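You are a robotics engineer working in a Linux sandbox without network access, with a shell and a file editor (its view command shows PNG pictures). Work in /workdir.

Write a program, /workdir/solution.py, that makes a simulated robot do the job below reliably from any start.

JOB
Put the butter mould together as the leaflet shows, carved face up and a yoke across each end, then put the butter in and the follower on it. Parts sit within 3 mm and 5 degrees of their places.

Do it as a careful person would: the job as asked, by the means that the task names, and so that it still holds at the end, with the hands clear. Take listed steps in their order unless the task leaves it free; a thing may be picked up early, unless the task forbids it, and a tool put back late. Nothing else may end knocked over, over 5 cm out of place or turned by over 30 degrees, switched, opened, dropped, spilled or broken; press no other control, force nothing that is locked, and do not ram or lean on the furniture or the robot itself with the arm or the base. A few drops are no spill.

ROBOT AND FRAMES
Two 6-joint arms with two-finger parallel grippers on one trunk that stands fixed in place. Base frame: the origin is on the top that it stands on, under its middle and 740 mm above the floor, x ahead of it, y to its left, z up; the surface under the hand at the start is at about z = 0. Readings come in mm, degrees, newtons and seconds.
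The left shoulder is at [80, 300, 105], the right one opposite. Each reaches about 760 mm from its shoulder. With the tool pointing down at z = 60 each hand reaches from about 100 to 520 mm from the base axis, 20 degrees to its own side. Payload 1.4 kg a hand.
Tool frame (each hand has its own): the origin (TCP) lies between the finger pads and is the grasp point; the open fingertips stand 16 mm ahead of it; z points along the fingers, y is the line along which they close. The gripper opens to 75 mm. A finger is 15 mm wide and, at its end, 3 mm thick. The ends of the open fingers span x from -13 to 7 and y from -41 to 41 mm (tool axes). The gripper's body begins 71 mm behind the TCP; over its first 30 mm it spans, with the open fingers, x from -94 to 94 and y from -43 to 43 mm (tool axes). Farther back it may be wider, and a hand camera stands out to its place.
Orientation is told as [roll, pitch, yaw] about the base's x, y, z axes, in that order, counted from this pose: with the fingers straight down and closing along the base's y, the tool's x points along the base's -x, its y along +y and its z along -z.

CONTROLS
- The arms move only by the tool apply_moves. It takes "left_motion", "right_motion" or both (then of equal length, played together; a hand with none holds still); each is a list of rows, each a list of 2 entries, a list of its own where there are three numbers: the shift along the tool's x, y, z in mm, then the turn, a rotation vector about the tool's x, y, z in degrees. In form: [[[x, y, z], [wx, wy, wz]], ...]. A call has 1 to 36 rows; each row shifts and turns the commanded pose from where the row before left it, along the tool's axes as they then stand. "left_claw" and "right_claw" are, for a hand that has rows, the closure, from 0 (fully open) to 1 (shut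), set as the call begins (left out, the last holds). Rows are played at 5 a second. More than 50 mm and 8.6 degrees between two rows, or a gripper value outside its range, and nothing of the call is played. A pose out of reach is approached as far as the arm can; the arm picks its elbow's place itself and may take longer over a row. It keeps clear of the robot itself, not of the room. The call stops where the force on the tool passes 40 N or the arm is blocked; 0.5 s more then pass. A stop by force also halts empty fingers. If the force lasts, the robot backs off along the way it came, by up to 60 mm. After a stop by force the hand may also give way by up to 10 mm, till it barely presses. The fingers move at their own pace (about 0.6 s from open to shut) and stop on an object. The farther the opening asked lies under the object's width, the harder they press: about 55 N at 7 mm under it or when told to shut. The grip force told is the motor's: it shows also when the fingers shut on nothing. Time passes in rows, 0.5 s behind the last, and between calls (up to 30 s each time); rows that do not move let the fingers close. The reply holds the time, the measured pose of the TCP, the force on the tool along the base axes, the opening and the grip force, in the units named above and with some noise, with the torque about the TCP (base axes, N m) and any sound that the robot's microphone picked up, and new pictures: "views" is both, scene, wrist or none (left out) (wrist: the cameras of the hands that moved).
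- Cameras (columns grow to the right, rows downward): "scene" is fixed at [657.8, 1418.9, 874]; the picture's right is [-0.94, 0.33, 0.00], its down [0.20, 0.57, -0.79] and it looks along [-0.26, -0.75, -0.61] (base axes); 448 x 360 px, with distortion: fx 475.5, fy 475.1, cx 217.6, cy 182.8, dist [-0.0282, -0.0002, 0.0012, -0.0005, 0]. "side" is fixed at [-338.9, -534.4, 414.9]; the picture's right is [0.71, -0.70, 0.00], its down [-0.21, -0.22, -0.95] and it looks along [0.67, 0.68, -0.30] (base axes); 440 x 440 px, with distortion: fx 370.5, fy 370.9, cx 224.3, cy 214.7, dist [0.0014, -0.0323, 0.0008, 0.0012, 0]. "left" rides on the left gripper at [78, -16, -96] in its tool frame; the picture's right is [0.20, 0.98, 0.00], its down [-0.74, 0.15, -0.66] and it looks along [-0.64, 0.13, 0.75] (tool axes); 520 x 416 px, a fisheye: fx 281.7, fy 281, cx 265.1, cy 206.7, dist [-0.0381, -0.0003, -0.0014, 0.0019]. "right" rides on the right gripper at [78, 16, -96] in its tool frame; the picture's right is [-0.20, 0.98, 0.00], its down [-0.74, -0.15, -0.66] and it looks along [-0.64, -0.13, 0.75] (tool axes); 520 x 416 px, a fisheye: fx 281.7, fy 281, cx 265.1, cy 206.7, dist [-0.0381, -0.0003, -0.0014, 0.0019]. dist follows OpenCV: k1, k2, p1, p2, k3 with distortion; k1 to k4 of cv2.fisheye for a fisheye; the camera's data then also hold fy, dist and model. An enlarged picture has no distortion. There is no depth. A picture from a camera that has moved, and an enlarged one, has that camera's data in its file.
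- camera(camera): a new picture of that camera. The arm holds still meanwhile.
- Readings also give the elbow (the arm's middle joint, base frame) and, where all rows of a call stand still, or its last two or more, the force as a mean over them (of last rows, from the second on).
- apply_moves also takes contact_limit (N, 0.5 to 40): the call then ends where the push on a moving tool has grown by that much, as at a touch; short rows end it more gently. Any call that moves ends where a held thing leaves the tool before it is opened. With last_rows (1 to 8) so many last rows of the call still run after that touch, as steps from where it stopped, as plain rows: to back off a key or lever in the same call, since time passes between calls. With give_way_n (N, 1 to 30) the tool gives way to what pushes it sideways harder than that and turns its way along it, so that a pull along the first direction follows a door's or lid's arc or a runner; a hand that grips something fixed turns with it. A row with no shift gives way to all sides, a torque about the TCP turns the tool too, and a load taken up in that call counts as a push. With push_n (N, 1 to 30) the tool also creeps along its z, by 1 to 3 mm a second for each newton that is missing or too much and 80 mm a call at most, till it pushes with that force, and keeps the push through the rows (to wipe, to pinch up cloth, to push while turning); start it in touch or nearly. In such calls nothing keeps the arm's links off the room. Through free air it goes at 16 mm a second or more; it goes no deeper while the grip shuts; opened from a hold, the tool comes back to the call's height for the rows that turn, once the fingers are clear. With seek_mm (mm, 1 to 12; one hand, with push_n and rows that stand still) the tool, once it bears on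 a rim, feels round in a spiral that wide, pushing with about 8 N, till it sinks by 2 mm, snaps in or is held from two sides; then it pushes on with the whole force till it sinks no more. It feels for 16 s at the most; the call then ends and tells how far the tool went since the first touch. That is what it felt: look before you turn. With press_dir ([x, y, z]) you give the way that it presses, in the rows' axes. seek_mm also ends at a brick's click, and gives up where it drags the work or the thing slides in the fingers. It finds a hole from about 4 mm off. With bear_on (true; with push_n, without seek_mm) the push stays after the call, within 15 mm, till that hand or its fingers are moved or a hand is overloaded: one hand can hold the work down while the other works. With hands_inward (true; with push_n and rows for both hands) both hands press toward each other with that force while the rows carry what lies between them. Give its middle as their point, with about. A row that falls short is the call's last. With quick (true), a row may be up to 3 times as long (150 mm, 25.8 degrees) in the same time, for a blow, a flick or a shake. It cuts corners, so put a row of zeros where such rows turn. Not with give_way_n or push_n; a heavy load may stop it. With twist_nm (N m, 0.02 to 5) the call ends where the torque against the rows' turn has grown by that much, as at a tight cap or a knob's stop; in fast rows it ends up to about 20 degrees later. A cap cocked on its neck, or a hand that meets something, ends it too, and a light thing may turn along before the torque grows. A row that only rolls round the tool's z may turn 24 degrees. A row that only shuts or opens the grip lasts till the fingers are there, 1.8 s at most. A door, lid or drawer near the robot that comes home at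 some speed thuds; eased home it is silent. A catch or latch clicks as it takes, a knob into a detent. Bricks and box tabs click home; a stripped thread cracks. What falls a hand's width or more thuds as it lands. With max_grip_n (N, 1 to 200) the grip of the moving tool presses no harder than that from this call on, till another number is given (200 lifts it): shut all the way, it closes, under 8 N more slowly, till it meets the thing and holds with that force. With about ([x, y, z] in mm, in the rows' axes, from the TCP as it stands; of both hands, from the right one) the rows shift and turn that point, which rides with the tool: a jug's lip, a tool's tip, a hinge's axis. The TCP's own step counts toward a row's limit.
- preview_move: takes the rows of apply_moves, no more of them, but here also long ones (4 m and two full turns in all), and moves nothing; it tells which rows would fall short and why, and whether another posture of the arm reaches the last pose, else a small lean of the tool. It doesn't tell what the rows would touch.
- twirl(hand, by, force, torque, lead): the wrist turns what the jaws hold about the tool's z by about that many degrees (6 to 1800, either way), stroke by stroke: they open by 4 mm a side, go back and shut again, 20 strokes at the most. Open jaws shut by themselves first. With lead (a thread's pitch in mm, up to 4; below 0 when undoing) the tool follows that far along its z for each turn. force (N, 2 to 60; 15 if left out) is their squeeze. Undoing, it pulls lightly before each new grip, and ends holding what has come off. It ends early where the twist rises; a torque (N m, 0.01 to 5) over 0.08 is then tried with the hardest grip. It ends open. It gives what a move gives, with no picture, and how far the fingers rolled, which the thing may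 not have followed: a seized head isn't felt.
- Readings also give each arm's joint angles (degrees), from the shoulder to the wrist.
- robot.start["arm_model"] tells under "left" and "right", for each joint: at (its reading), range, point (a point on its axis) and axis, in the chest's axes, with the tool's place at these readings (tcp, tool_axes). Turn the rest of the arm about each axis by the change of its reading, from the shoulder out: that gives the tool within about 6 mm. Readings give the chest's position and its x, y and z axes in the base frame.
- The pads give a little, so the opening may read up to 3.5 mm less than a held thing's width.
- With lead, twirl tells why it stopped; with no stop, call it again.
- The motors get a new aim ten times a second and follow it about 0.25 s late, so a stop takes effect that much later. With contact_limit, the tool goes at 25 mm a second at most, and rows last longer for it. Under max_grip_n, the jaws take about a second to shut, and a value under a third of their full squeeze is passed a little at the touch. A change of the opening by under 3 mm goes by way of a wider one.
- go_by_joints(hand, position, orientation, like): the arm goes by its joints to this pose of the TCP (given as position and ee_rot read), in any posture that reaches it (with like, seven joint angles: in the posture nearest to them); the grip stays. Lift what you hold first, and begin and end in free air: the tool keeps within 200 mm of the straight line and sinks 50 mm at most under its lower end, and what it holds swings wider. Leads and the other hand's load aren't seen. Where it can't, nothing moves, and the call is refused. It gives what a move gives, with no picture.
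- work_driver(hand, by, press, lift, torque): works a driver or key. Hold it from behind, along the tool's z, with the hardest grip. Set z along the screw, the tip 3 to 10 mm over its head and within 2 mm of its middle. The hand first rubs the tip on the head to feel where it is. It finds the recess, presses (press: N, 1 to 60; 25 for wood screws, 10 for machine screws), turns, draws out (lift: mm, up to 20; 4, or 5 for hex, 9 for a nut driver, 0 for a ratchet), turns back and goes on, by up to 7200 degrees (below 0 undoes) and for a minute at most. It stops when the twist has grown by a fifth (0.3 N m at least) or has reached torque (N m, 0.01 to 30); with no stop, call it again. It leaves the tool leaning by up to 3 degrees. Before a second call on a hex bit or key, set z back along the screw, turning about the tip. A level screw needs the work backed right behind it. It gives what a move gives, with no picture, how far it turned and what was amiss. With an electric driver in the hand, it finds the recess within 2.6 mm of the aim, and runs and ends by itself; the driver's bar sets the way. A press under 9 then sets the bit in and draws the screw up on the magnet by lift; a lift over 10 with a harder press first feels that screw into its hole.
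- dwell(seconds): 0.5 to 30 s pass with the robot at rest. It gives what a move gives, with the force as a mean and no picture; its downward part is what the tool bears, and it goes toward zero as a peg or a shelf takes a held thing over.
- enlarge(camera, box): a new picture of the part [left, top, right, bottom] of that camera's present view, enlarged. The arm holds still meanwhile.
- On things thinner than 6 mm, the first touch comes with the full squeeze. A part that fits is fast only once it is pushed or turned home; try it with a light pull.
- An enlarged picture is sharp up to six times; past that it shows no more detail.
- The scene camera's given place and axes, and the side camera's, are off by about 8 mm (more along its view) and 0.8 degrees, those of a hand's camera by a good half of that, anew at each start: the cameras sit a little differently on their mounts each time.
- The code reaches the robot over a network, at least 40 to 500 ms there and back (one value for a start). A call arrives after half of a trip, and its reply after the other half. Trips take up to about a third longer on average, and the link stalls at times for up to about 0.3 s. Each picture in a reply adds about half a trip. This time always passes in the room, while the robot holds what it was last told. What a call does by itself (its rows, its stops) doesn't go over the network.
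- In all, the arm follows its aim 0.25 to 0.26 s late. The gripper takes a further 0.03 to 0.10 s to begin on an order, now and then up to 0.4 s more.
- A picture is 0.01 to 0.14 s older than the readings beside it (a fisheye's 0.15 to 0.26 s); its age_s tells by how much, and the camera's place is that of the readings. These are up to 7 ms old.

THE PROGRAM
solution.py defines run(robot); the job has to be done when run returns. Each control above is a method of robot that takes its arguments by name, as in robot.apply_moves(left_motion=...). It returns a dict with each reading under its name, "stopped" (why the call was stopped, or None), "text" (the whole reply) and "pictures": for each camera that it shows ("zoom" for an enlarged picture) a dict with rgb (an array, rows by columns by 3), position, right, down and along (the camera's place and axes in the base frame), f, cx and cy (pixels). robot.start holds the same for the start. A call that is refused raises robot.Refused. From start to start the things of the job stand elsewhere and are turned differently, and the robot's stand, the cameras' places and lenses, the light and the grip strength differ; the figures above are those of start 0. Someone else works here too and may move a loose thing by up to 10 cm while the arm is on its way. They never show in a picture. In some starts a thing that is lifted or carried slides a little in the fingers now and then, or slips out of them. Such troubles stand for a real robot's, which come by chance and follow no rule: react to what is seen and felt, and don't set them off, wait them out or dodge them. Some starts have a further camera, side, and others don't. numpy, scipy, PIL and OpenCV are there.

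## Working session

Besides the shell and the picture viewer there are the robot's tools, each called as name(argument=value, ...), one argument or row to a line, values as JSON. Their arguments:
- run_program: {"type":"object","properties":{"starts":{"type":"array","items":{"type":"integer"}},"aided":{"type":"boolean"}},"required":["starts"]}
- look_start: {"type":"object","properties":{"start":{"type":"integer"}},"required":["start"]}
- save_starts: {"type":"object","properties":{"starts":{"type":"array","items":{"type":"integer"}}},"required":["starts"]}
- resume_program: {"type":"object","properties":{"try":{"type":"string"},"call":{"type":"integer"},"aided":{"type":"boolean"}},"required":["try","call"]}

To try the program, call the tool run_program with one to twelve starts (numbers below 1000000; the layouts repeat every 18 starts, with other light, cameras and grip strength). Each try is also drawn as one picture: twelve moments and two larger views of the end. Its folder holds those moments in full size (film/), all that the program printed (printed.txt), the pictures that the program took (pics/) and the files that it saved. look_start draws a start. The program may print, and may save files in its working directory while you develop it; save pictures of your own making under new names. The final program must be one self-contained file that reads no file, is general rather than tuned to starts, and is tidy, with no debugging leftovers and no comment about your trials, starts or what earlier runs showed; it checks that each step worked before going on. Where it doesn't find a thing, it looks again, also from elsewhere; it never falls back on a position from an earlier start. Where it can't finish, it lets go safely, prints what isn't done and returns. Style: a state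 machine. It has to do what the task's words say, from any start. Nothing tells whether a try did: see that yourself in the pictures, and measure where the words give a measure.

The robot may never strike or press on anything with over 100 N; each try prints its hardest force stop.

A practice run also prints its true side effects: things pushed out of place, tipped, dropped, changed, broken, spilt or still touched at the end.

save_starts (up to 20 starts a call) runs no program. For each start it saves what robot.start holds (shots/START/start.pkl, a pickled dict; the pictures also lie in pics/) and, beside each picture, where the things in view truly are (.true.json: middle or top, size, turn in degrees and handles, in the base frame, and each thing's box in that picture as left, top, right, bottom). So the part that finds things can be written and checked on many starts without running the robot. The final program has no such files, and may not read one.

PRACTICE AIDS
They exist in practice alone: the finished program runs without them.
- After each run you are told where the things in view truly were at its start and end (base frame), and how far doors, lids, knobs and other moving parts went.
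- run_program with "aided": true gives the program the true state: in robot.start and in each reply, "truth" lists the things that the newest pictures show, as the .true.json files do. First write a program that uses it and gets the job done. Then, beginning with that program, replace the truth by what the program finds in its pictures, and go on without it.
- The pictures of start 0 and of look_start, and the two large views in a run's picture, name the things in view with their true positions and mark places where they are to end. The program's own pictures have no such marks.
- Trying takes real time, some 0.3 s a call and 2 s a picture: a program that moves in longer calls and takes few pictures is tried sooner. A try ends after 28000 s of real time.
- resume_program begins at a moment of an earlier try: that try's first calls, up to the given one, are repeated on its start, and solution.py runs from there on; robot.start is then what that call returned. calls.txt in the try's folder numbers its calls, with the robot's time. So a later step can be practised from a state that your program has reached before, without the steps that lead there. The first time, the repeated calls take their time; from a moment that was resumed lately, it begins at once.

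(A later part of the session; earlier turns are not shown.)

```bash
cd /workdir; cat src/b_things.py src/g_scene.py
```

```text
# ---------------------------------------------------------------- the things of the job
# A thing's origin lies under its middle, with x along its length and z up as it sits in the mould.

def base_shape():
    top = (10, 22)
    return Shape.of(box((-115, 115), (-65, 65), (0, 10)), box((-30.6, 30.6), (-12.6, 12.6), (10, 15)),
                    *mirrored(box((-115, 115), (37.5, 65), top), Y), *mirrored(box((90.7, 115), (-37.5, 37.5), top), X),
                    *mirrored(box((-90.7, 90.7), (12.6, 24.5), top), Y), *mirrored(box((30.6, 90.7), (-12.6, 12.6), top), X))


def print_block_shape():
    """The carving shows a border line and a dot."""
    border = [mark for side in (1, -1) for edge in (0.8, -0.8)
              for mark in line((-41, side * 20 + edge, 19), (41, side * 20 + edge, 19))
              + line((side * 45 + edge, -16, 19), (side * 45 + edge, 16, 19))]
    return Shape.of(box((-49, 49), (-24.5, 24.5), (6, 19)), box((-30, 30), (-12.2, 12.2), (0, 6)), marks=border + circle(5.6, 19))


def side_board_shape():
    """Its dados are on the -y face, its notches in the top edge."""
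    spans = [(49.6, 60.8, -1, 67), (60.8, 66.5, -6, 67), (66.5, 81.9, -6, 59.5), (81.9, 90, -6, 67)]
    ends = [piece for near, far, face, top in spans for piece in mirrored(box((near, far), (face, 6), (0, top)), X)]
    return Shape.of(box((-49.6, 49.6), (-6, 6), (0, 67)), *ends)


def end_board_shape():
    outline = [(20, 56)] + [(10 + 10 * np.cos(a * DEG), 62 + 10 * np.sin(a * DEG)) for a in (0, 30, 60, 90)]
    tab = np.array([(side * x, y, z) for x, z in outline for side in (1, -1) for y in (-5, 5)])
    return Shape.of(box((-29.5, 29.5), (-5, 5), (0, 56)), tab)


def holder_shape(length, width, slot, slot_width):
    xs = (-length / 2, length / 2)
    inner, outer = slot - slot_width / 2, slot + slot_width / 2
    return Shape.of(box(xs, (-width / 2, width / 2), (0, 8)), box(xs, (-inner, inner), (8, 22)),
                    *mirrored(box(xs, (outer, width / 2), (8, 22)), Y))


HOVER = 9       # how far a part waits above the mould before it goes in


@dataclass
class Lead:
    """How a part finds its opening along one of its axes: tilted, with one edge first, which is then pushed to its wall."""

    rim: float              # how high the part is above its seat when that edge reaches the opening
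    half: float             # how far the edge lies from the middle
    tilt: float
    back: float             # how far the edge keeps from its wall on the way in
    push: float             # how far beyond the wall it is then led
    level: float = 0        # how high the edge lies on the part
    outward: int = 0        # 1 or -1 where it has to be the outer or the inner edge


@dataclass(eq=False)
class Kind:
    name: str
    shape: Shape
    hues: tuple             # the range of its colour, from yellow to red, against the table's
    rack: tuple = ()        # for a holder: the kind it holds, and where
    seats: tuple = ()       # its places on the base: for each, the poses in which it may sit there
    leads: tuple = ()       # along its length and across it
    drop: float = 0         # how far above its seat it has to be let go
    slack: float = 3.3      # how far off its corners may seem to be when it sits
    holds: tuple = ()       # (x, z) of the places where the pads may take it
    width: float = 0        # between the pads
    headings: tuple = (0, 180)      # of the hand that takes it
    squeeze: float = 200
    spare_holds: tuple = ()         # for when it lies anyhow: the axis across which the pads close, the width, and places
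    knob: float = 0         # the height of a reddish knob on it
    faint: float = 0        # the share of its creases that does not show from afar
    reversible: bool = False        # it may sit either way up

    def corners(self, goal):
        """The corners that may go first into this seat, as signs along the part's length and across it."""
        outward = np.sign(goal[:2, 3] @ goal[:2, :2])
        return list(itertools.product(*([way * lead.outward] if lead.outward else [1, -1] for way, lead in zip(outward, self.leads))))

    def entry(self, corner, height, shifts, tilts, swivel=0):
        """The part in its seat's axes, tilted about the leading corner, which is so high and so far beyond its walls."""
        part = flat(*np.multiply(corner, shifts), height, swivel)
        for axis, way, lead, tilt in zip((X, Y), corner, self.leads, tilts):
            edge = pose(way * lead.half * axis + lead.level * Z)
            part = part @ edge @ turn(np.cross(Z, axis), way * tilt) @ inverse(edge)
        return part

    def waiting(self, corner, slant=1):
        """The part just above its seat, with this share of its tilts."""
        along, across = self.leads
        return self.entry(corner, along.rim + HOVER, (-along.back, -across.back), (slant * along.tilt, slant * across.tilt))


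def both_ways(x, y, z, yaw):
    return flat(x, y, z, yaw), flat(x, y, z, yaw + 180)


YELLOW, WOOD, RED, DARK = (-0.5, -0.08), (-0.17, 0.13), (0.13, 0.5), (0, 0.5)
BASE = Kind("base", base_shape(), (-0.13, 0.3))
PRINT = Kind("print block", print_block_shape(), RED, seats=(both_ways(0, 0, 16, 0),),
             leads=(Lead(6, 30, 3, 3, 2), Lead(6, 12.2, 6, 3, 2)), holds=((0, 16.5), (20, 16.5), (-20, 16.5)), width=49,
             spare_holds=((Y, 49, box((-38, -22, 22, 38), (0,), (9.8, 15))), (Z, 13, box((-41, 41), (-12, 0, 12), (12.5,)))), faint=0.12)
SIDE = Kind("side board", side_board_shape(), WOOD, seats=((flat(0, 31, 12, 0),), (flat(0, -31, 12, 180),)),
            leads=(Lead(10, 90, 1.5, 3, 2), Lead(10, 6, 10, 3.5, 2.5, outward=-1)),
            holds=tuple((x, 52) for x in (0, 20, -20, 36, -36)), width=12,
            spare_holds=((Z, 67, box((-86, -58, -30, 0, 30, 58, 86), (-5.5, -2.5, 2.5, 5.5), (33.5,))),
                         (Y, 12, box((-72, -36, 0, 36, 72), (0,), (12, 48)))))
END = Kind("end board", end_board_shape(), WOOD, seats=(both_ways(55.1, 0, 22, 90), both_ways(-55.1, 0, 22, 90)),
           leads=(Lead(57, 29.5, 6, 2, 2.2), Lead(57, 5, 10, 2.5, 2)), holds=((0, 54), (0, 60), (0, 65)), width=10,
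           spare_holds=((X, 59, box((0,), (-5.5, -3.5, 0, 3.5, 5.5), (5, 25, 50))), (Z, 72, box((0,), (-3.5, 3.5), (36,))),
                        (Y, 10, box((-22, 0, 22), (0,), (8, 28, 48)))))
YOKE = Kind("yoke", Shape.of(box((-51, 51), (-7, 7), (15, 32)), *mirrored(box((38.5, 51), (-7, 7), (0, 15)), X)), DARK,
            seats=(both_ways(74.2, 0, 56.5, 90), both_ways(-74.2, 0, 56.5, 90)),
            leads=(Lead(22.5, 38.5, 4, -2.5, -2), Lead(7.5, 7, 9, 2.5, 2, level=15, outward=1)),
            holds=((0, 29), (24, 31), (-24, 31), (44, 31), (-44, 31)), width=14,
            spare_holds=((Z, 17, box((-24, 0, 24), (-2.2, 2.2), (23.5,))), (Z, 32, box((-44, 44), (-2.2, 2.2), (16,))),
                         (Y, 14, box((-44, -24, 0, 24, 44), (0,), (21,)))))
BUTTER = Kind("butter", Shape.of(box((-48, 48), (-23.5, 23.5), (0, 36))), YELLOW, seats=(both_ways(0, 0, 35, 0),),
              leads=(Lead(59, 48, 4, 1.5, 2), Lead(44, 23.5, 4, 1.5, 0.5)), drop=23.5, slack=10,
              holds=((0, 32),), width=47, squeeze=20,
              spare_holds=((Z, 36, box((-34, 0, 34), (-10, 10), (18,))), (Y, 47, box((-34, 34), (0,), (18,)))), reversible=True)
FOLLOWER = Kind("follower", Shape.of(box((-49, 49), (-24.5, 24.5), (0, 12)),
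                                     rounded=[drum((12, 12), (9, 26)), drum((13, 26), (14, 30), (14, 39), (10, 42))]),
                (YELLOW[1], WOOD[1]), seats=(both_ways(0, 0, 71, 0),), leads=(Lead(23, 49, 4, 2.5, 2.2), Lead(8, 24.5, 4, 2.5, 1.8)),
                holds=((0, 32),), width=28, headings=tuple(range(0, 360, 15)), knob=34,
                spare_holds=((Y, 49, box((-38, -22, 0, 22, 38), (0,), (3, 9.2))), (Z, 12, box((-36, 36), (-14, 0, 14), (6,)))))
SIDE_HOLDER = Kind("side board holder", holder_shape(140, 104, 32, 13.4), WOOD,
                   rack=(SIDE, (flat(0, 32, 8, 0), flat(0, -32, 8, 180))))
END_HOLDER = Kind("end board holder", holder_shape(50, 100, 30, 11.4), WOOD,
                  rack=(END, (flat(0, 30, 8, 0), flat(0, -30, 8, 180))))
LEAFLET_ORDER = [PRINT, SIDE, SIDE, END, END, YOKE, YOKE, BUTTER, FOLLOWER]


# ---------------------------------------------------------------- the hand, in the tool's axes

TIP, PAD = 16, 9        # how far the fingertips and the middle of the pads stand ahead of the TCP
FINGER_SECTIONS = [(16, -6, 0, 2.65), (-10.7, -29.3, 1.3, 7.45), (-48, -62, 3.2, 22.9), (-71, -84, 4, 24)]  # z, back, inner, outer
FINGER_PIECES = [np.vstack([box((back, 7), (inner, outer), (z,)) for z, back, inner, outer in pair])
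                 for pair in zip(FINGER_SECTIONS, FINGER_SECTIONS[1:])]
FINGERS = {side: Shape.of(*[piece * (1, side, 1) for piece in FINGER_PIECES]) for side in (1, -1)}
PALM = Shape.of(box((-94, 9), (-62, 62), (-101, -68)), box((-80, -8), (-40, 40), (-240, -101)))
CAMERA_CASE = Shape.of(box((55, 100), (-38, 38), (-128, -82)))


def finger_solids(opening):
    return [(shape, pose((0, side * opening / 2, 0))) for side, shape in FINGERS.items()]


def hand_solids(opening, tool):
    return [(shape, tool @ T) for shape, T in finger_solids(opening)] + [(PALM, tool), (CAMERA_CASE, tool)]


# ---------------------------------------------------------------- the scene

FIT_NOISE = spread(0.25, 0.12)
FLAT_ON_TOP = spread([0.6, 0.6, 0.3], [0.3, 0.3, 0.5])      # a part in its holder or on its seat
NUDGED = spread([1.5, 1.5, 0], [0, 0, 0.8])                 # a thing on the table after it was touched
SHIFTED = spread([9, 9, 0], [0, 0, 6])                      # one that has been pushed
LET_GO = spread(2, 2)                                       # a part that has been let go over its seat
ASTRAY = spread(4, 4)                                       # one that has missed it
GRIPPED = spread([0.5, 2, 0.5], [2, 0.5, 2])                # one on which the pads have just closed


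class Thing(Frame):
    def __init__(self, kind):
        self.kind, self.shape = kind, kind.shape
        self.lost = True        # its place is not known, or it is no longer there
        self.fallen = False     # it may lie anyhow
        self.missed = False     # the last picture should have shown it, and did not
        self.sought = False     # it has been searched for before, so it may not be standing as it seems
        self.seat = None        # the number of the seat that it has been put on

    def shift(self, A, B):
        """How far a corner of it moves at most between two poses."""
        return np.linalg.norm(apply(A - B, self.shape.corners), axis=1).max()


class Scene:
    """Finds the things in the hands' pictures and keeps track of them."""

    def __init__(self, robot):
        self.belief, self.table = Belief(), Tabletop()
        self.arms = [Arm(robot, self.belief, hand) for hand in HANDS]
        self.base = Thing(BASE)
        self.things = [self.base]
        for kind in (SIDE_HOLDER, END_HOLDER):
            holder = Thing(kind)
            self.things.append(holder)
            for place in kind.rack[1]:
                self.things.append(Thing(kind.rack[0]))
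                self.things[-1].lost = False
                self.belief.place(self.things[-1], holder, place, FLAT_ON_TOP)
        self.things += [Thing(kind) for kind in (PRINT, FOLLOWER, BUTTER, YOKE, YOKE)]
        self.snapshots, self.eye = [], Frame()      # pictures since a part fell, and a frame for their cameras

    def other(self, arm):
        return self.arms[arm is self.arms[0]]

    def standing(self):
        return [thing for thing in self.things if thing.parent is None and not thing.lost]

    def strays(self):
        """Fallen parts that have yet to be found. They may hide other things."""
        return [thing for thing in self.things if thing.lost and thing.fallen]

    def known(self, thing):
        return not any(getattr(link, "lost", False) for link in thing.lineage())

    def riders(self, thing):
        return [other for other in self.things if other.parent is thing and not other.lost]

    def bulk(self, thing):
        """Its shape with all that stands in it."""
        return Shape.joined([(thing.shape, np.eye(4))] + [(rider.shape, rider.local) for rider in self.riders(thing)])

    def solids(self, viewer=np.eye(4), without=()):
        return [(thing.shape, inverse(viewer) @ thing.pose()) for thing in self.things if self.known(thing) and thing not in without]

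    def obstacles(self, arm, without):
        """All that may hide these things from the arm's camera, in its axes."""
        other, camera = self.other(arm), arm.camera.pose()
        return self.solids(camera, without) + hand_solids(other.opening, inverse(camera) @ other.tool.pose())

    def track(self, picture, arm, thing):
        """Refines the pose of a thing with its riders. False if it is not there; None if it is out of view."""
        shape, group = self.bulk(thing), [thing, *self.riders(thing)]
        others = self.obstacles(arm, group)
        expected, covariance = self.belief.expect(thing, arm.camera)
        points = apply(expected, shape.points[::5])
        hidden = first_hits(others, unit(points))[0] < np.linalg.norm(points, axis=1) - 15
        in_view = np.mean(picture.shows(points) & ~hidden)
        doubt, distance = np.sqrt(np.trace(covariance[:3, :3])), np.linalg.norm(expected[:3, 3])
        if in_view < np.interp(doubt, (4, 12), (0.15, 0.6)) or distance > 300 + 2.5 * shape.radius:
            return None
        holder = next((each for each in self.arms if each.held is thing), None)
        leeway = holder.sliding() if holder else ASTRAY if thing.parent or thing.fallen else SHIFTED
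        covariance = 1.5 * covariance + spread(0.7, 0.3)
        fit = picture.fit(shape, expected, covariance, others)
        if fit is None:
            return None
        if fit.quality < 0.8:
            second = picture.fit(shape, expected, covariance + leeway + spread(2, 0), others)
            if second and second.quality > max(fit.quality + 0.08, 0.6) and (not holder or holder.allows(inverse(expected) @ second.pose)):
                fit = second
        if fit.quality < (0.7 if self.strays() else 0.5) or thing is not arm.held and picture.colour(shape, fit.pose, others)[0] < 0.6:
            return False if in_view > 0.5 and not self.strays() else None
        noise = FIT_NOISE * (3 if len(group) > 1 else 1)
        for frame, doubt in ((thing, leeway), (arm.linkage, np.diag(JOINT_DOUBT ** 2) / 4)):
            if self.belief.surprise(thing, arm.camera, fit, noise) > 3.5:
                self.belief.loosen(frame, doubt)
        self.belief.fuse(thing, arm.camera, fit, noise)
        arm.landmarks += thing.kind in (BASE, SIDE_HOLDER) and in_view > 0.3
        return True

    def examine(self, arm):
        """Finds how far the part in the other hand has slid and swung, as seen against its fingers. Tells whether it was seen."""
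        holder, picture = self.other(arm), arm.picture()
        part, pads = holder.held, holder.pads()
        self.study(arm)
        self.belief.loosen(holder.tool, spread(3, 0))
        expected, covariance = self.belief.expect(holder.tool, arm.camera)
        fingers = picture.fit(Shape.joined(finger_solids(holder.opening)), expected, covariance + spread(1, 1),
                              [(PALM, expected), (part.shape, expected @ part.local)], dark=True)
        if fingers and fingers.quality > 0.6:
            self.belief.fuse(holder.tool, arm.camera, fingers, spread(0.9, 2))
        expected, covariance = self.belief.expect(part, arm.camera)
        swings, covariance = [pads @ turn(Y, angle) @ inverse(pads) for angle in range(-72, 73, 12)], covariance + 3 * holder.sliding()
        fits = [picture.fit(part.shape, expected @ swing, covariance, self.obstacles(arm, [part])) for swing in swings]
        best = max(filter(None, fits), key=lambda fit: fit.quality, default=None)
        if best is None or best.quality < 0.55:
            return False
        slip = pads @ from_twist(to_twist(inverse(expected @ pads) @ best.pose @ pads) * (1, 0, 1, 0, 1, 0)) @ inverse(pads)
        if part.shift(slip, np.eye(4)) > 3.5:
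            self.belief.loosen(part, holder.sliding())
            part.local = part.local @ slip
        return self.track(picture, arm, part)

    def splay(self, arm):
        """By how many degrees the side boards lean apart."""
        picture, total = arm.picture(), 0
        for board in (rider for rider in self.riders(self.base) if rider.kind is SIDE):
            expected, covariance = self.belief.expect(board, arm.camera)
            fit = picture.fit(board.shape, expected, covariance + spread(0.3, [4, 0, 0]), self.solids(arm.camera.pose(), [board]))
            if fit and fit.quality > 0.5:
                total -= to_twist(inverse(expected) @ fit.pose)[3] / DEG
        return total

    def misfit(self, part, goal):
        """How far a corner of the part lies from where it would with the part at this goal on the base."""
        return part.shift(part.pose(), self.base.pose() @ goal)

    def detect(self, picture, arm, thing, overhead):
        """Looks for a lost thing anywhere on the table in this picture. What was thought to stand in its place is lost in turn."""
        shape, camera = self.bulk(thing), arm.camera.pose()
        lying = spread([8, 8, 5], [7, 7, 6]) if thing.kind is BUTTER else spread([8, 8, 0.3], [0.2, 0.2, 6])
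        viewing = self.belief.expect(self.belief.ground, arm.camera)[1]
        others, fits = self.solids(camera), []
        for T in overhead.spot(shape)[:3]:
            if picture.resembles(thing.kind, shape, inverse(camera) @ T, others):
                carry = adjoint(inverse(T))
                fit = picture.fit(shape, inverse(camera) @ T, lying + carry @ viewing @ carry.T, others)
                if fit and fit.quality > 0.62 and picture.resembles(thing.kind, shape, fit.pose, others) and picture.knob(thing.kind, fit.pose) >= 0:
                    fits.append((fit, T))
        if fits:
            fit, T = max(fits, key=lambda entry: entry[0].quality)
            seen = camera @ fit.pose
            self.belief.place(thing, None, flat(*seen[:2, 3], 0, yaw_of(seen)), lying + spread([40, 40, 0], [0, 0, 10]))
            self.belief.fuse(thing, arm.camera, fit, 3 * FIT_NOISE)
            for other in self.standing():
                other.lost = gap_to([(shape, thing.pose())], apply(other.pose(), other.shape.points)) < -8
            thing.lost = False
        return bool(fits)

    def free_seats(self, kind):
        """The numbers of the seats that are left for parts of this kind, each with a pose on the base."""
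        taken = [thing.seat for thing in self.things if thing.kind is kind]
        return [(seat, goal) for seat, goals in enumerate(kind.seats) if seat not in taken for goal in goals]

    def find_fallen(self, part):
        """Looks for a fallen part in the last pictures together: the more there have been, the wider and more leniently."""
        views, more = [Clues(*snapshot, self.solids()) for snapshot in self.snapshots[-5:]], len(self.snapshots) - 3
        back = self.table.limit[np.abs(Tabletop.YS - part.local[1, 3]) < 120].min(initial=650) + 15
        hints = [self.base.pose() @ goal for _, goal in self.free_seats(part.kind)]
        found = locate(part.kind, views, part.local, 60 + 15 * more, back, hints, max(0.78 - 0.04 * more, 0.63) - part.kind.faint)
        if found:
            self.belief.place(part, None, found[0], spread(6, 6))
            for view, fit in zip(views, found[1]):
                if fit and fit.quality > 0.6:
                    self.belief.place(self.eye, None, view.camera, spread(1.5, 0.3))
                    self.belief.fuse(part, self.eye, fit, FIT_NOISE)
            self.bed(part)
            part.lost = False
        return bool(found)

    def bed(self, part):
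        """A fallen part that is about as low as the table rests on it, and lies flat unless it clearly leans."""
        T, shape, doubt = part.pose(), part.shape, spread(2, 1.5)
        if lowest(shape, T[None])[0] < 5:
            levelled = T @ poses_from(Rotation.align_vectors([T[2, :3]], [nearest_axis(T[2, :3])])[0].as_matrix()[None], shape.middle, 0)[0]
            if np.abs(apply(T, shape.corners) - apply(levelled, shape.corners)).max() < 3.2:
                T, doubt = levelled, spread([2, 2, 0.3], [0.3, 0.3, 1.5])
            T = raised(T, -lowest(shape, T[None])[0])
        carry = adjoint(pose(rotation=T[:3, :3].T))
        self.belief.place(part, None, T, carry @ doubt @ carry.T)

    def lose(self, thing, fallen_at=None):
        """Notes that a thing is not where it was, and where it may have fallen."""
        if fallen_at is not None:
            self.belief.place(thing, None, pose(fallen_at, thing.pose()[:3, :3]), ASTRAY)
            thing.fallen, thing.seat = True, None
        thing.lost = True
        if thing.fallen:
            self.snapshots = []

    def attach(self, thing, parent, doubt):
        """From now on the thing moves with this parent."""
        self.belief.place(thing, parent, inverse(parent.pose()) @ thing.pose() if parent else thing.pose(), doubt)

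    def study(self, arm, *focus):
        """Tracks what stands on the table, what is held and what is in focus, and looks for what is lost. Gives what it saw."""
        picture, standing = arm.picture(), self.standing()
        struck = [rider for thing in standing for rider in self.riders(thing)] if self.strays() else []
        seen = []
        for thing in dict.fromkeys(filter(None, [*standing, *struck, arm.held, *focus])):
            found = self.known(thing) and self.track(picture, arm, thing)
            thing.missed = found is False
            if found:
                seen.append(thing)
            elif thing.missed and thing in standing:
                self.lose(thing)
        self.snapshots += [(picture, arm.camera.pose())] * bool(self.strays())
        overhead = None
        for thing in self.things:
            if thing.lost and not thing.fallen:
                overhead = overhead or Overhead(picture, arm.camera.pose(), self.solids(arm.camera.pose()))
                if self.detect(picture, arm, thing, overhead):
                    overhead = None
                    seen.append(thing)
        self.table.learn(picture, arm.camera.pose(), self.solids(arm.camera.pose()))
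        return seen
```

```bash
cd /workdir; cat dev/show.py | head -50; cd dev; timeout 200 python3 show.py 025_start408 207,213,214,219,220,237
```

```text
"""show.py run call[,call...] [overlay] [x0 y0 x1 y1]: pictures of a traced run with the believed things drawn in"""
from lib import *
KINDS={k.name:k for k in (BASE,PRINT,SIDE,END,YOKE,BUTTER,FOLLOWER,SIDE_HOLDER,END_HOLDER)}
def load(run):
    d=glob.glob(f'/workdir/runs/{run}*')[-1]
    return pickle.load(open(d+'/log.pkl','rb')),pickle.load(open(d+'/dump.pkl','rb'))
def shot(log,c):
    p=log[c][2]['pictures']; h='left' if 'left' in p else 'right'; return h,p[h]
def draw(log,dump,c,over=True,scale=1.5):
    h,s=shot(log,c); L=Lens(log[0][2]['pictures'][h]); pic=Picture(s['rgb'],L,L.clear_view([]))
    e=[x for x in dump if x[0]==c]
    return overlay(pic,s['rgb'],[(KINDS[n].shape,T) for n,T in e[-1][4]] if e and over else [],scale)
if __name__=='__main__':
    log,dump=load(sys.argv[1]); mode=sys.argv[3] if len(sys.argv)>3 else '1'; b=list(map(int,sys.argv[4:8])) or [0,0,520,416]
    sc=min(780/(b[2]-b[0]),624/(b[3]-b[1])); ims=[]
    for c in map(int,sys.argv[2].split(',')):
        for m in mode: ims.append(draw(log,dump,c,m=='1',sc)[int(b[1]*sc):int(b[3]*sc),int(b[0]*sc):int(b[2]*sc)])
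    tile(ims,'/tmp/show.png',min(2,len(ims)))
```

View /tmp/show.png

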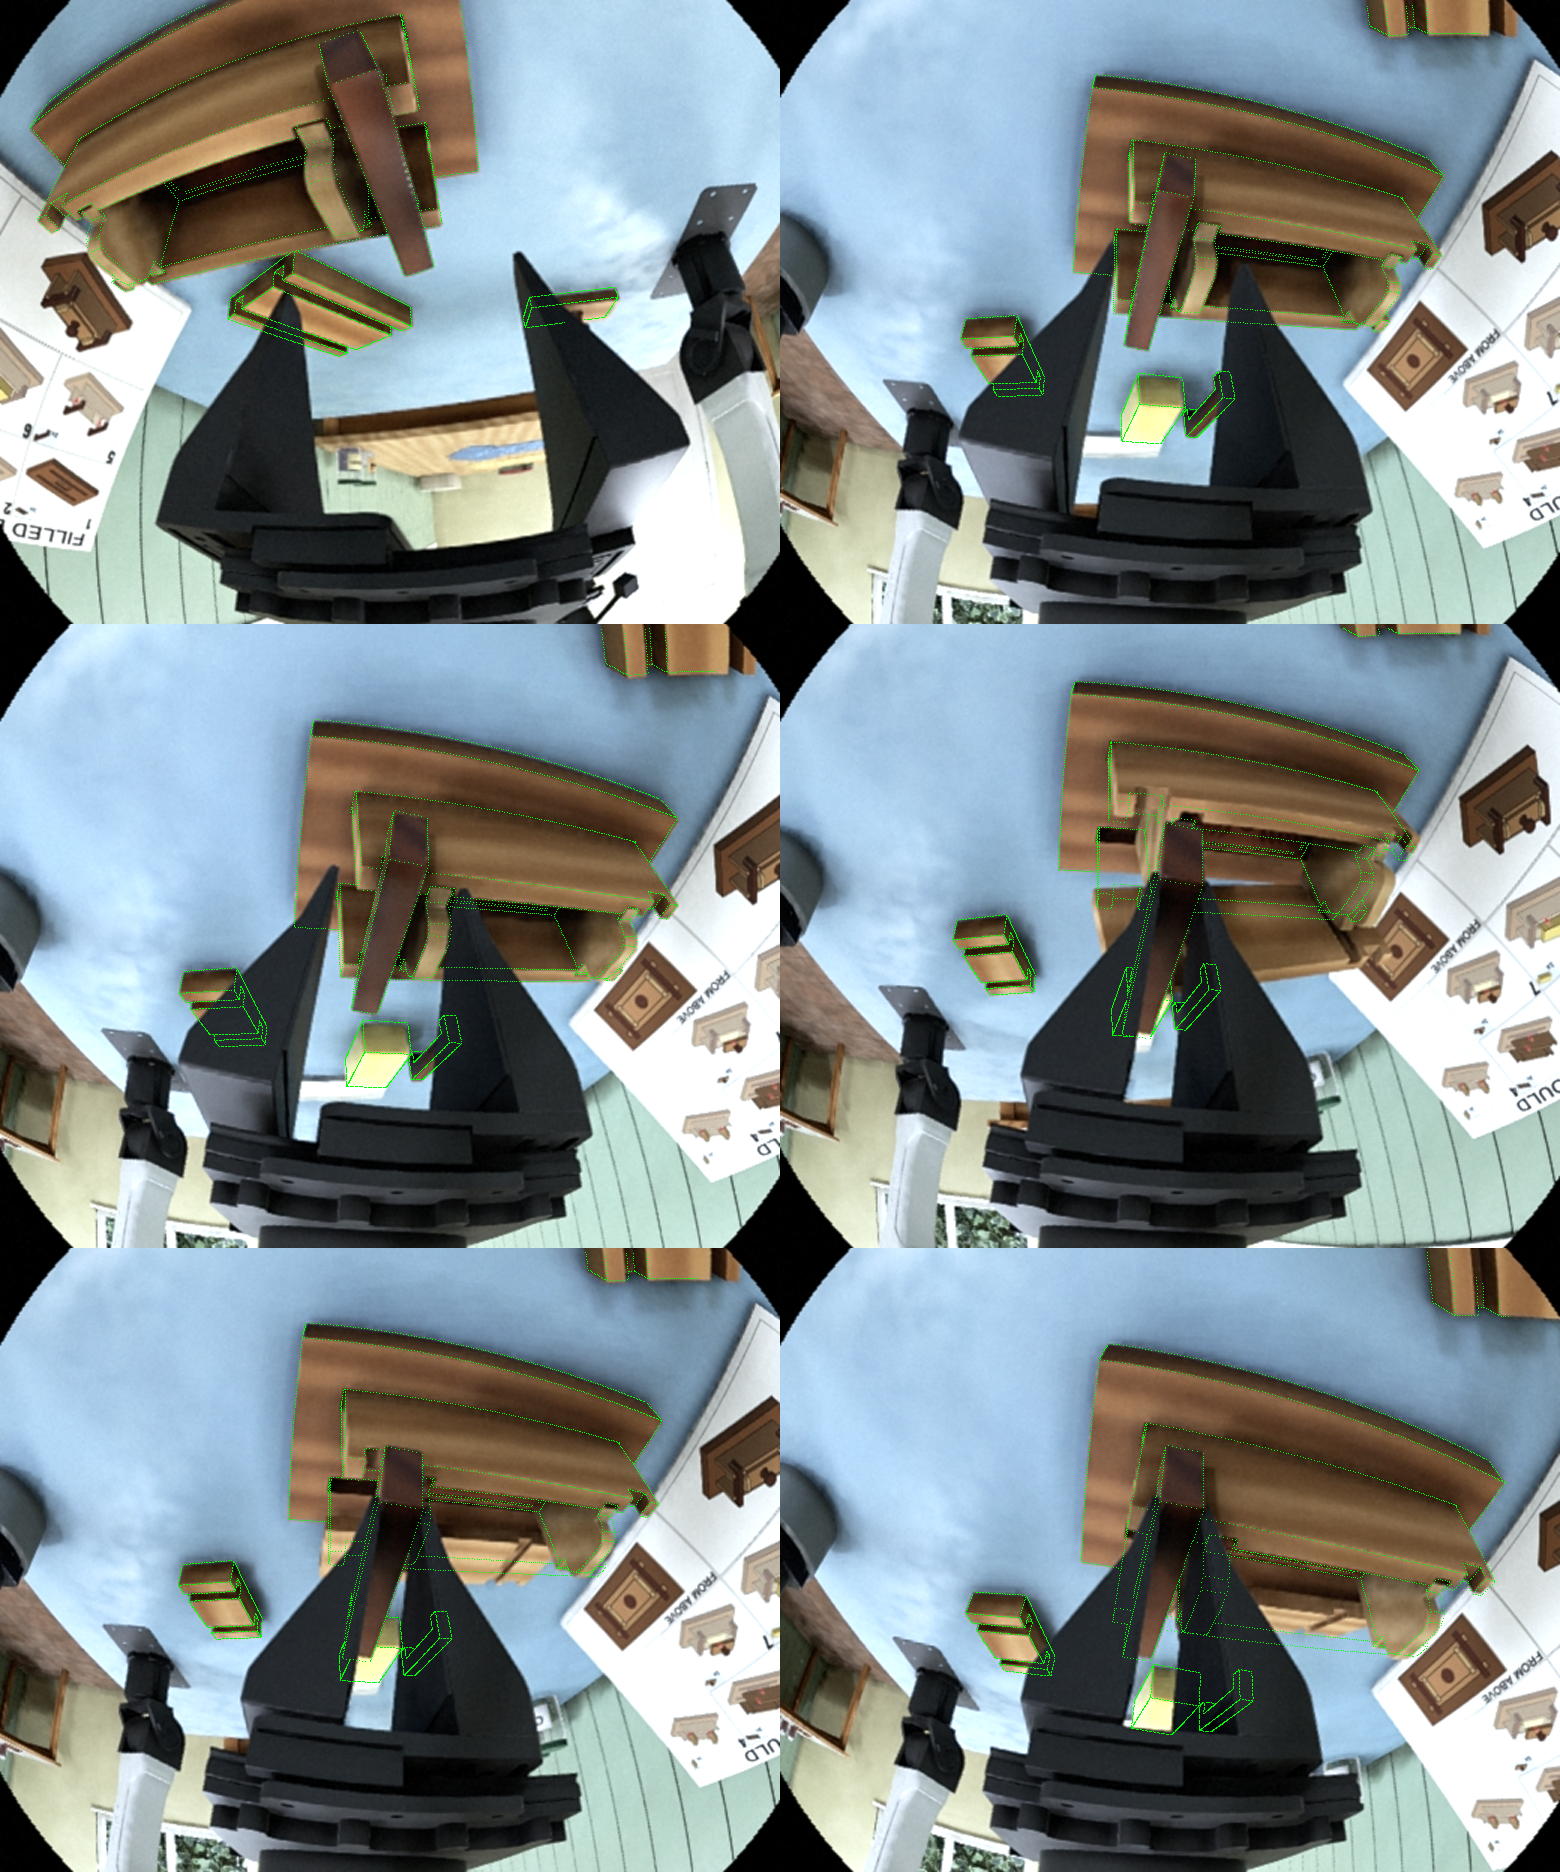

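```bash
cd /workdir/dev; timeout 200 python3 show.py 025_start408 204,208,209,210,211,214 0; cp /tmp/show.png /tmp/a.png; sed -n '/\[17[0-9] /,/\[190 /p' ../runs/025_start408/trace.txt | cut -c1-190 | head -40
```

```text
[170 319s]    glide want [0.2 0.2 5.8] got [-3.2  0.2  6.5] [ 0.4  1.  -0.3] F [-0.4 -1.   4.2]
[171 320s]    glide want [ 1.4 -0.  -2.5] got [-2.8 -0.4 -0.1] [ 0.3  1.2 -0.2] F [-0.1  0.8  0.8]
[172 321s]    glide want [-2.8 -0.4 -0.1] got [-2.8 -0.4 -0. ] [ 0.4  1.2 -0.2] F [-0.8 -1.8  3.8]
[172 321s]   track base True s0.7 q0.86 [ 0.1 -0.1 -0.1 -0.3 -0.2  0.4]
[172 321s]   track end board None s0.0
[172 321s]   HELDFIT end board m3.4 [ 3.1  0.2  0.7  0.3 -1.2 -0.4]
[172 321s] == RELEASE end board
[173 324s]    grip (24,) w 24.5 N 0.1
[174 326s]    glide err [ 1.4 -0.5 -0.7] [-0.3 -0.7 -0.1] w 24.5
[174 326s] == INSPECT end board
[175 327s]   track end board True s0.7 q0.74 [ 1.6 -0.4  0.9 -0.4 -0.3 -0.4] q0.75 [ 3.4 -0.6  0.3 -0.7 -1.1 -0.5]
[176 331s]   track end board True s0.1 q0.74 [ 0.   0.1 -0.3 -0.2 -0.  -0.1] q0.77 [ 2.9 -0.3  0.7  0.2 -3.  -2.4]
[176 331s] sits end board [ 0.6 -0.2  0.9 -0.3  0.1 -0.3] m1.2 True
[176 331s] == SEARCH 
[176 331s] == CHOOSE 
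[176 331s] plan yoke right x 0 lean 21 seat 1 cost 3.2 [455.1 -86.3  -0.3]
[176 331s] == CALIBRATE yoke
[176 331s] == APPROACH yoke
[178 343s] == GRIP yoke
[179 346s]   track yoke True s6.9 q0.60 [-0.8  0.4  0.1  0.1  0.2 -0.1] q0.73 [ -7.5   4.4 -11.5   0.4   0.1  -0.2]
[180 348s]    glide err [-2.3  1.1 -1.8] [0.1 0.  0. ] w 40.3
[181 350s]    grip (0, 200) w 13.0 N 53.3
[182 351s]    glide err [ 0.4 -0.3 -1.1] [ 0.  -0.2 -0.1] w 13.0
[182 351s] == CARRY yoke
[183 354s]   track base True s3.5 q0.74 [-3.  -4.7  5.6  0.5  0.5 -1.1] q0.71 [-3.2 -4.9  6.2  0.7  0.5 -0.9]
[183 354s]   track yoke True s7.8 q0.63 [-2.2  3.8  1.3  3.1 -0.9 -0.6] q0.86 [ 3.7 -0.7  8.7  1.1  0.5  0.3]
[183 354s] !! Setback the yoke has slid in the hand
[183 354s] == RECOVER yoke
[184 357s] == EXAMINE yoke
[186 367s]   track yoke True s0.9 q0.77 [ 1.1 -0.8  1.2 -0.7 -0.1 -0.3] q0.79 [ 1.1 -0.9  1.  -1.6  0.  -0.6]
[186 367s]   EXAMINED True change [ 0.3  0.1 -0.7  0.   0.1 -0. ] dist 351 facing 0.96
[187 374s] == SEARCH 
[187 374s] == CARRY yoke
[188 378s]   track base True s2.1 q0.80 [-3.9  0.9  0.2  0.3  0.4  0.7]
[188 378s]   track yoke True s0.9 q0.86 [-0.4 -0.2  0.1 -0.2  0.6  0.1]
[188 378s] == INSERT yoke
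[189 380s]   track base True s1.1 q0.78 [-0.3  0.5  0.7  0.3  0.2  0.1] q0.74 [-0.4  0.8  0.4  0.4  0.3  0.1]
[189 380s]   track yoke True s0.5 q0.86 [-0.2 -0.1  0.1 -0.1  0.3  0. ]
[190 384s]    settle want [ 3.5 -2.5 31.5] got [ 8.6 -3.6 33.7] [8.9 3.7 0.9] F [-3.   0.8 -1.2]
```

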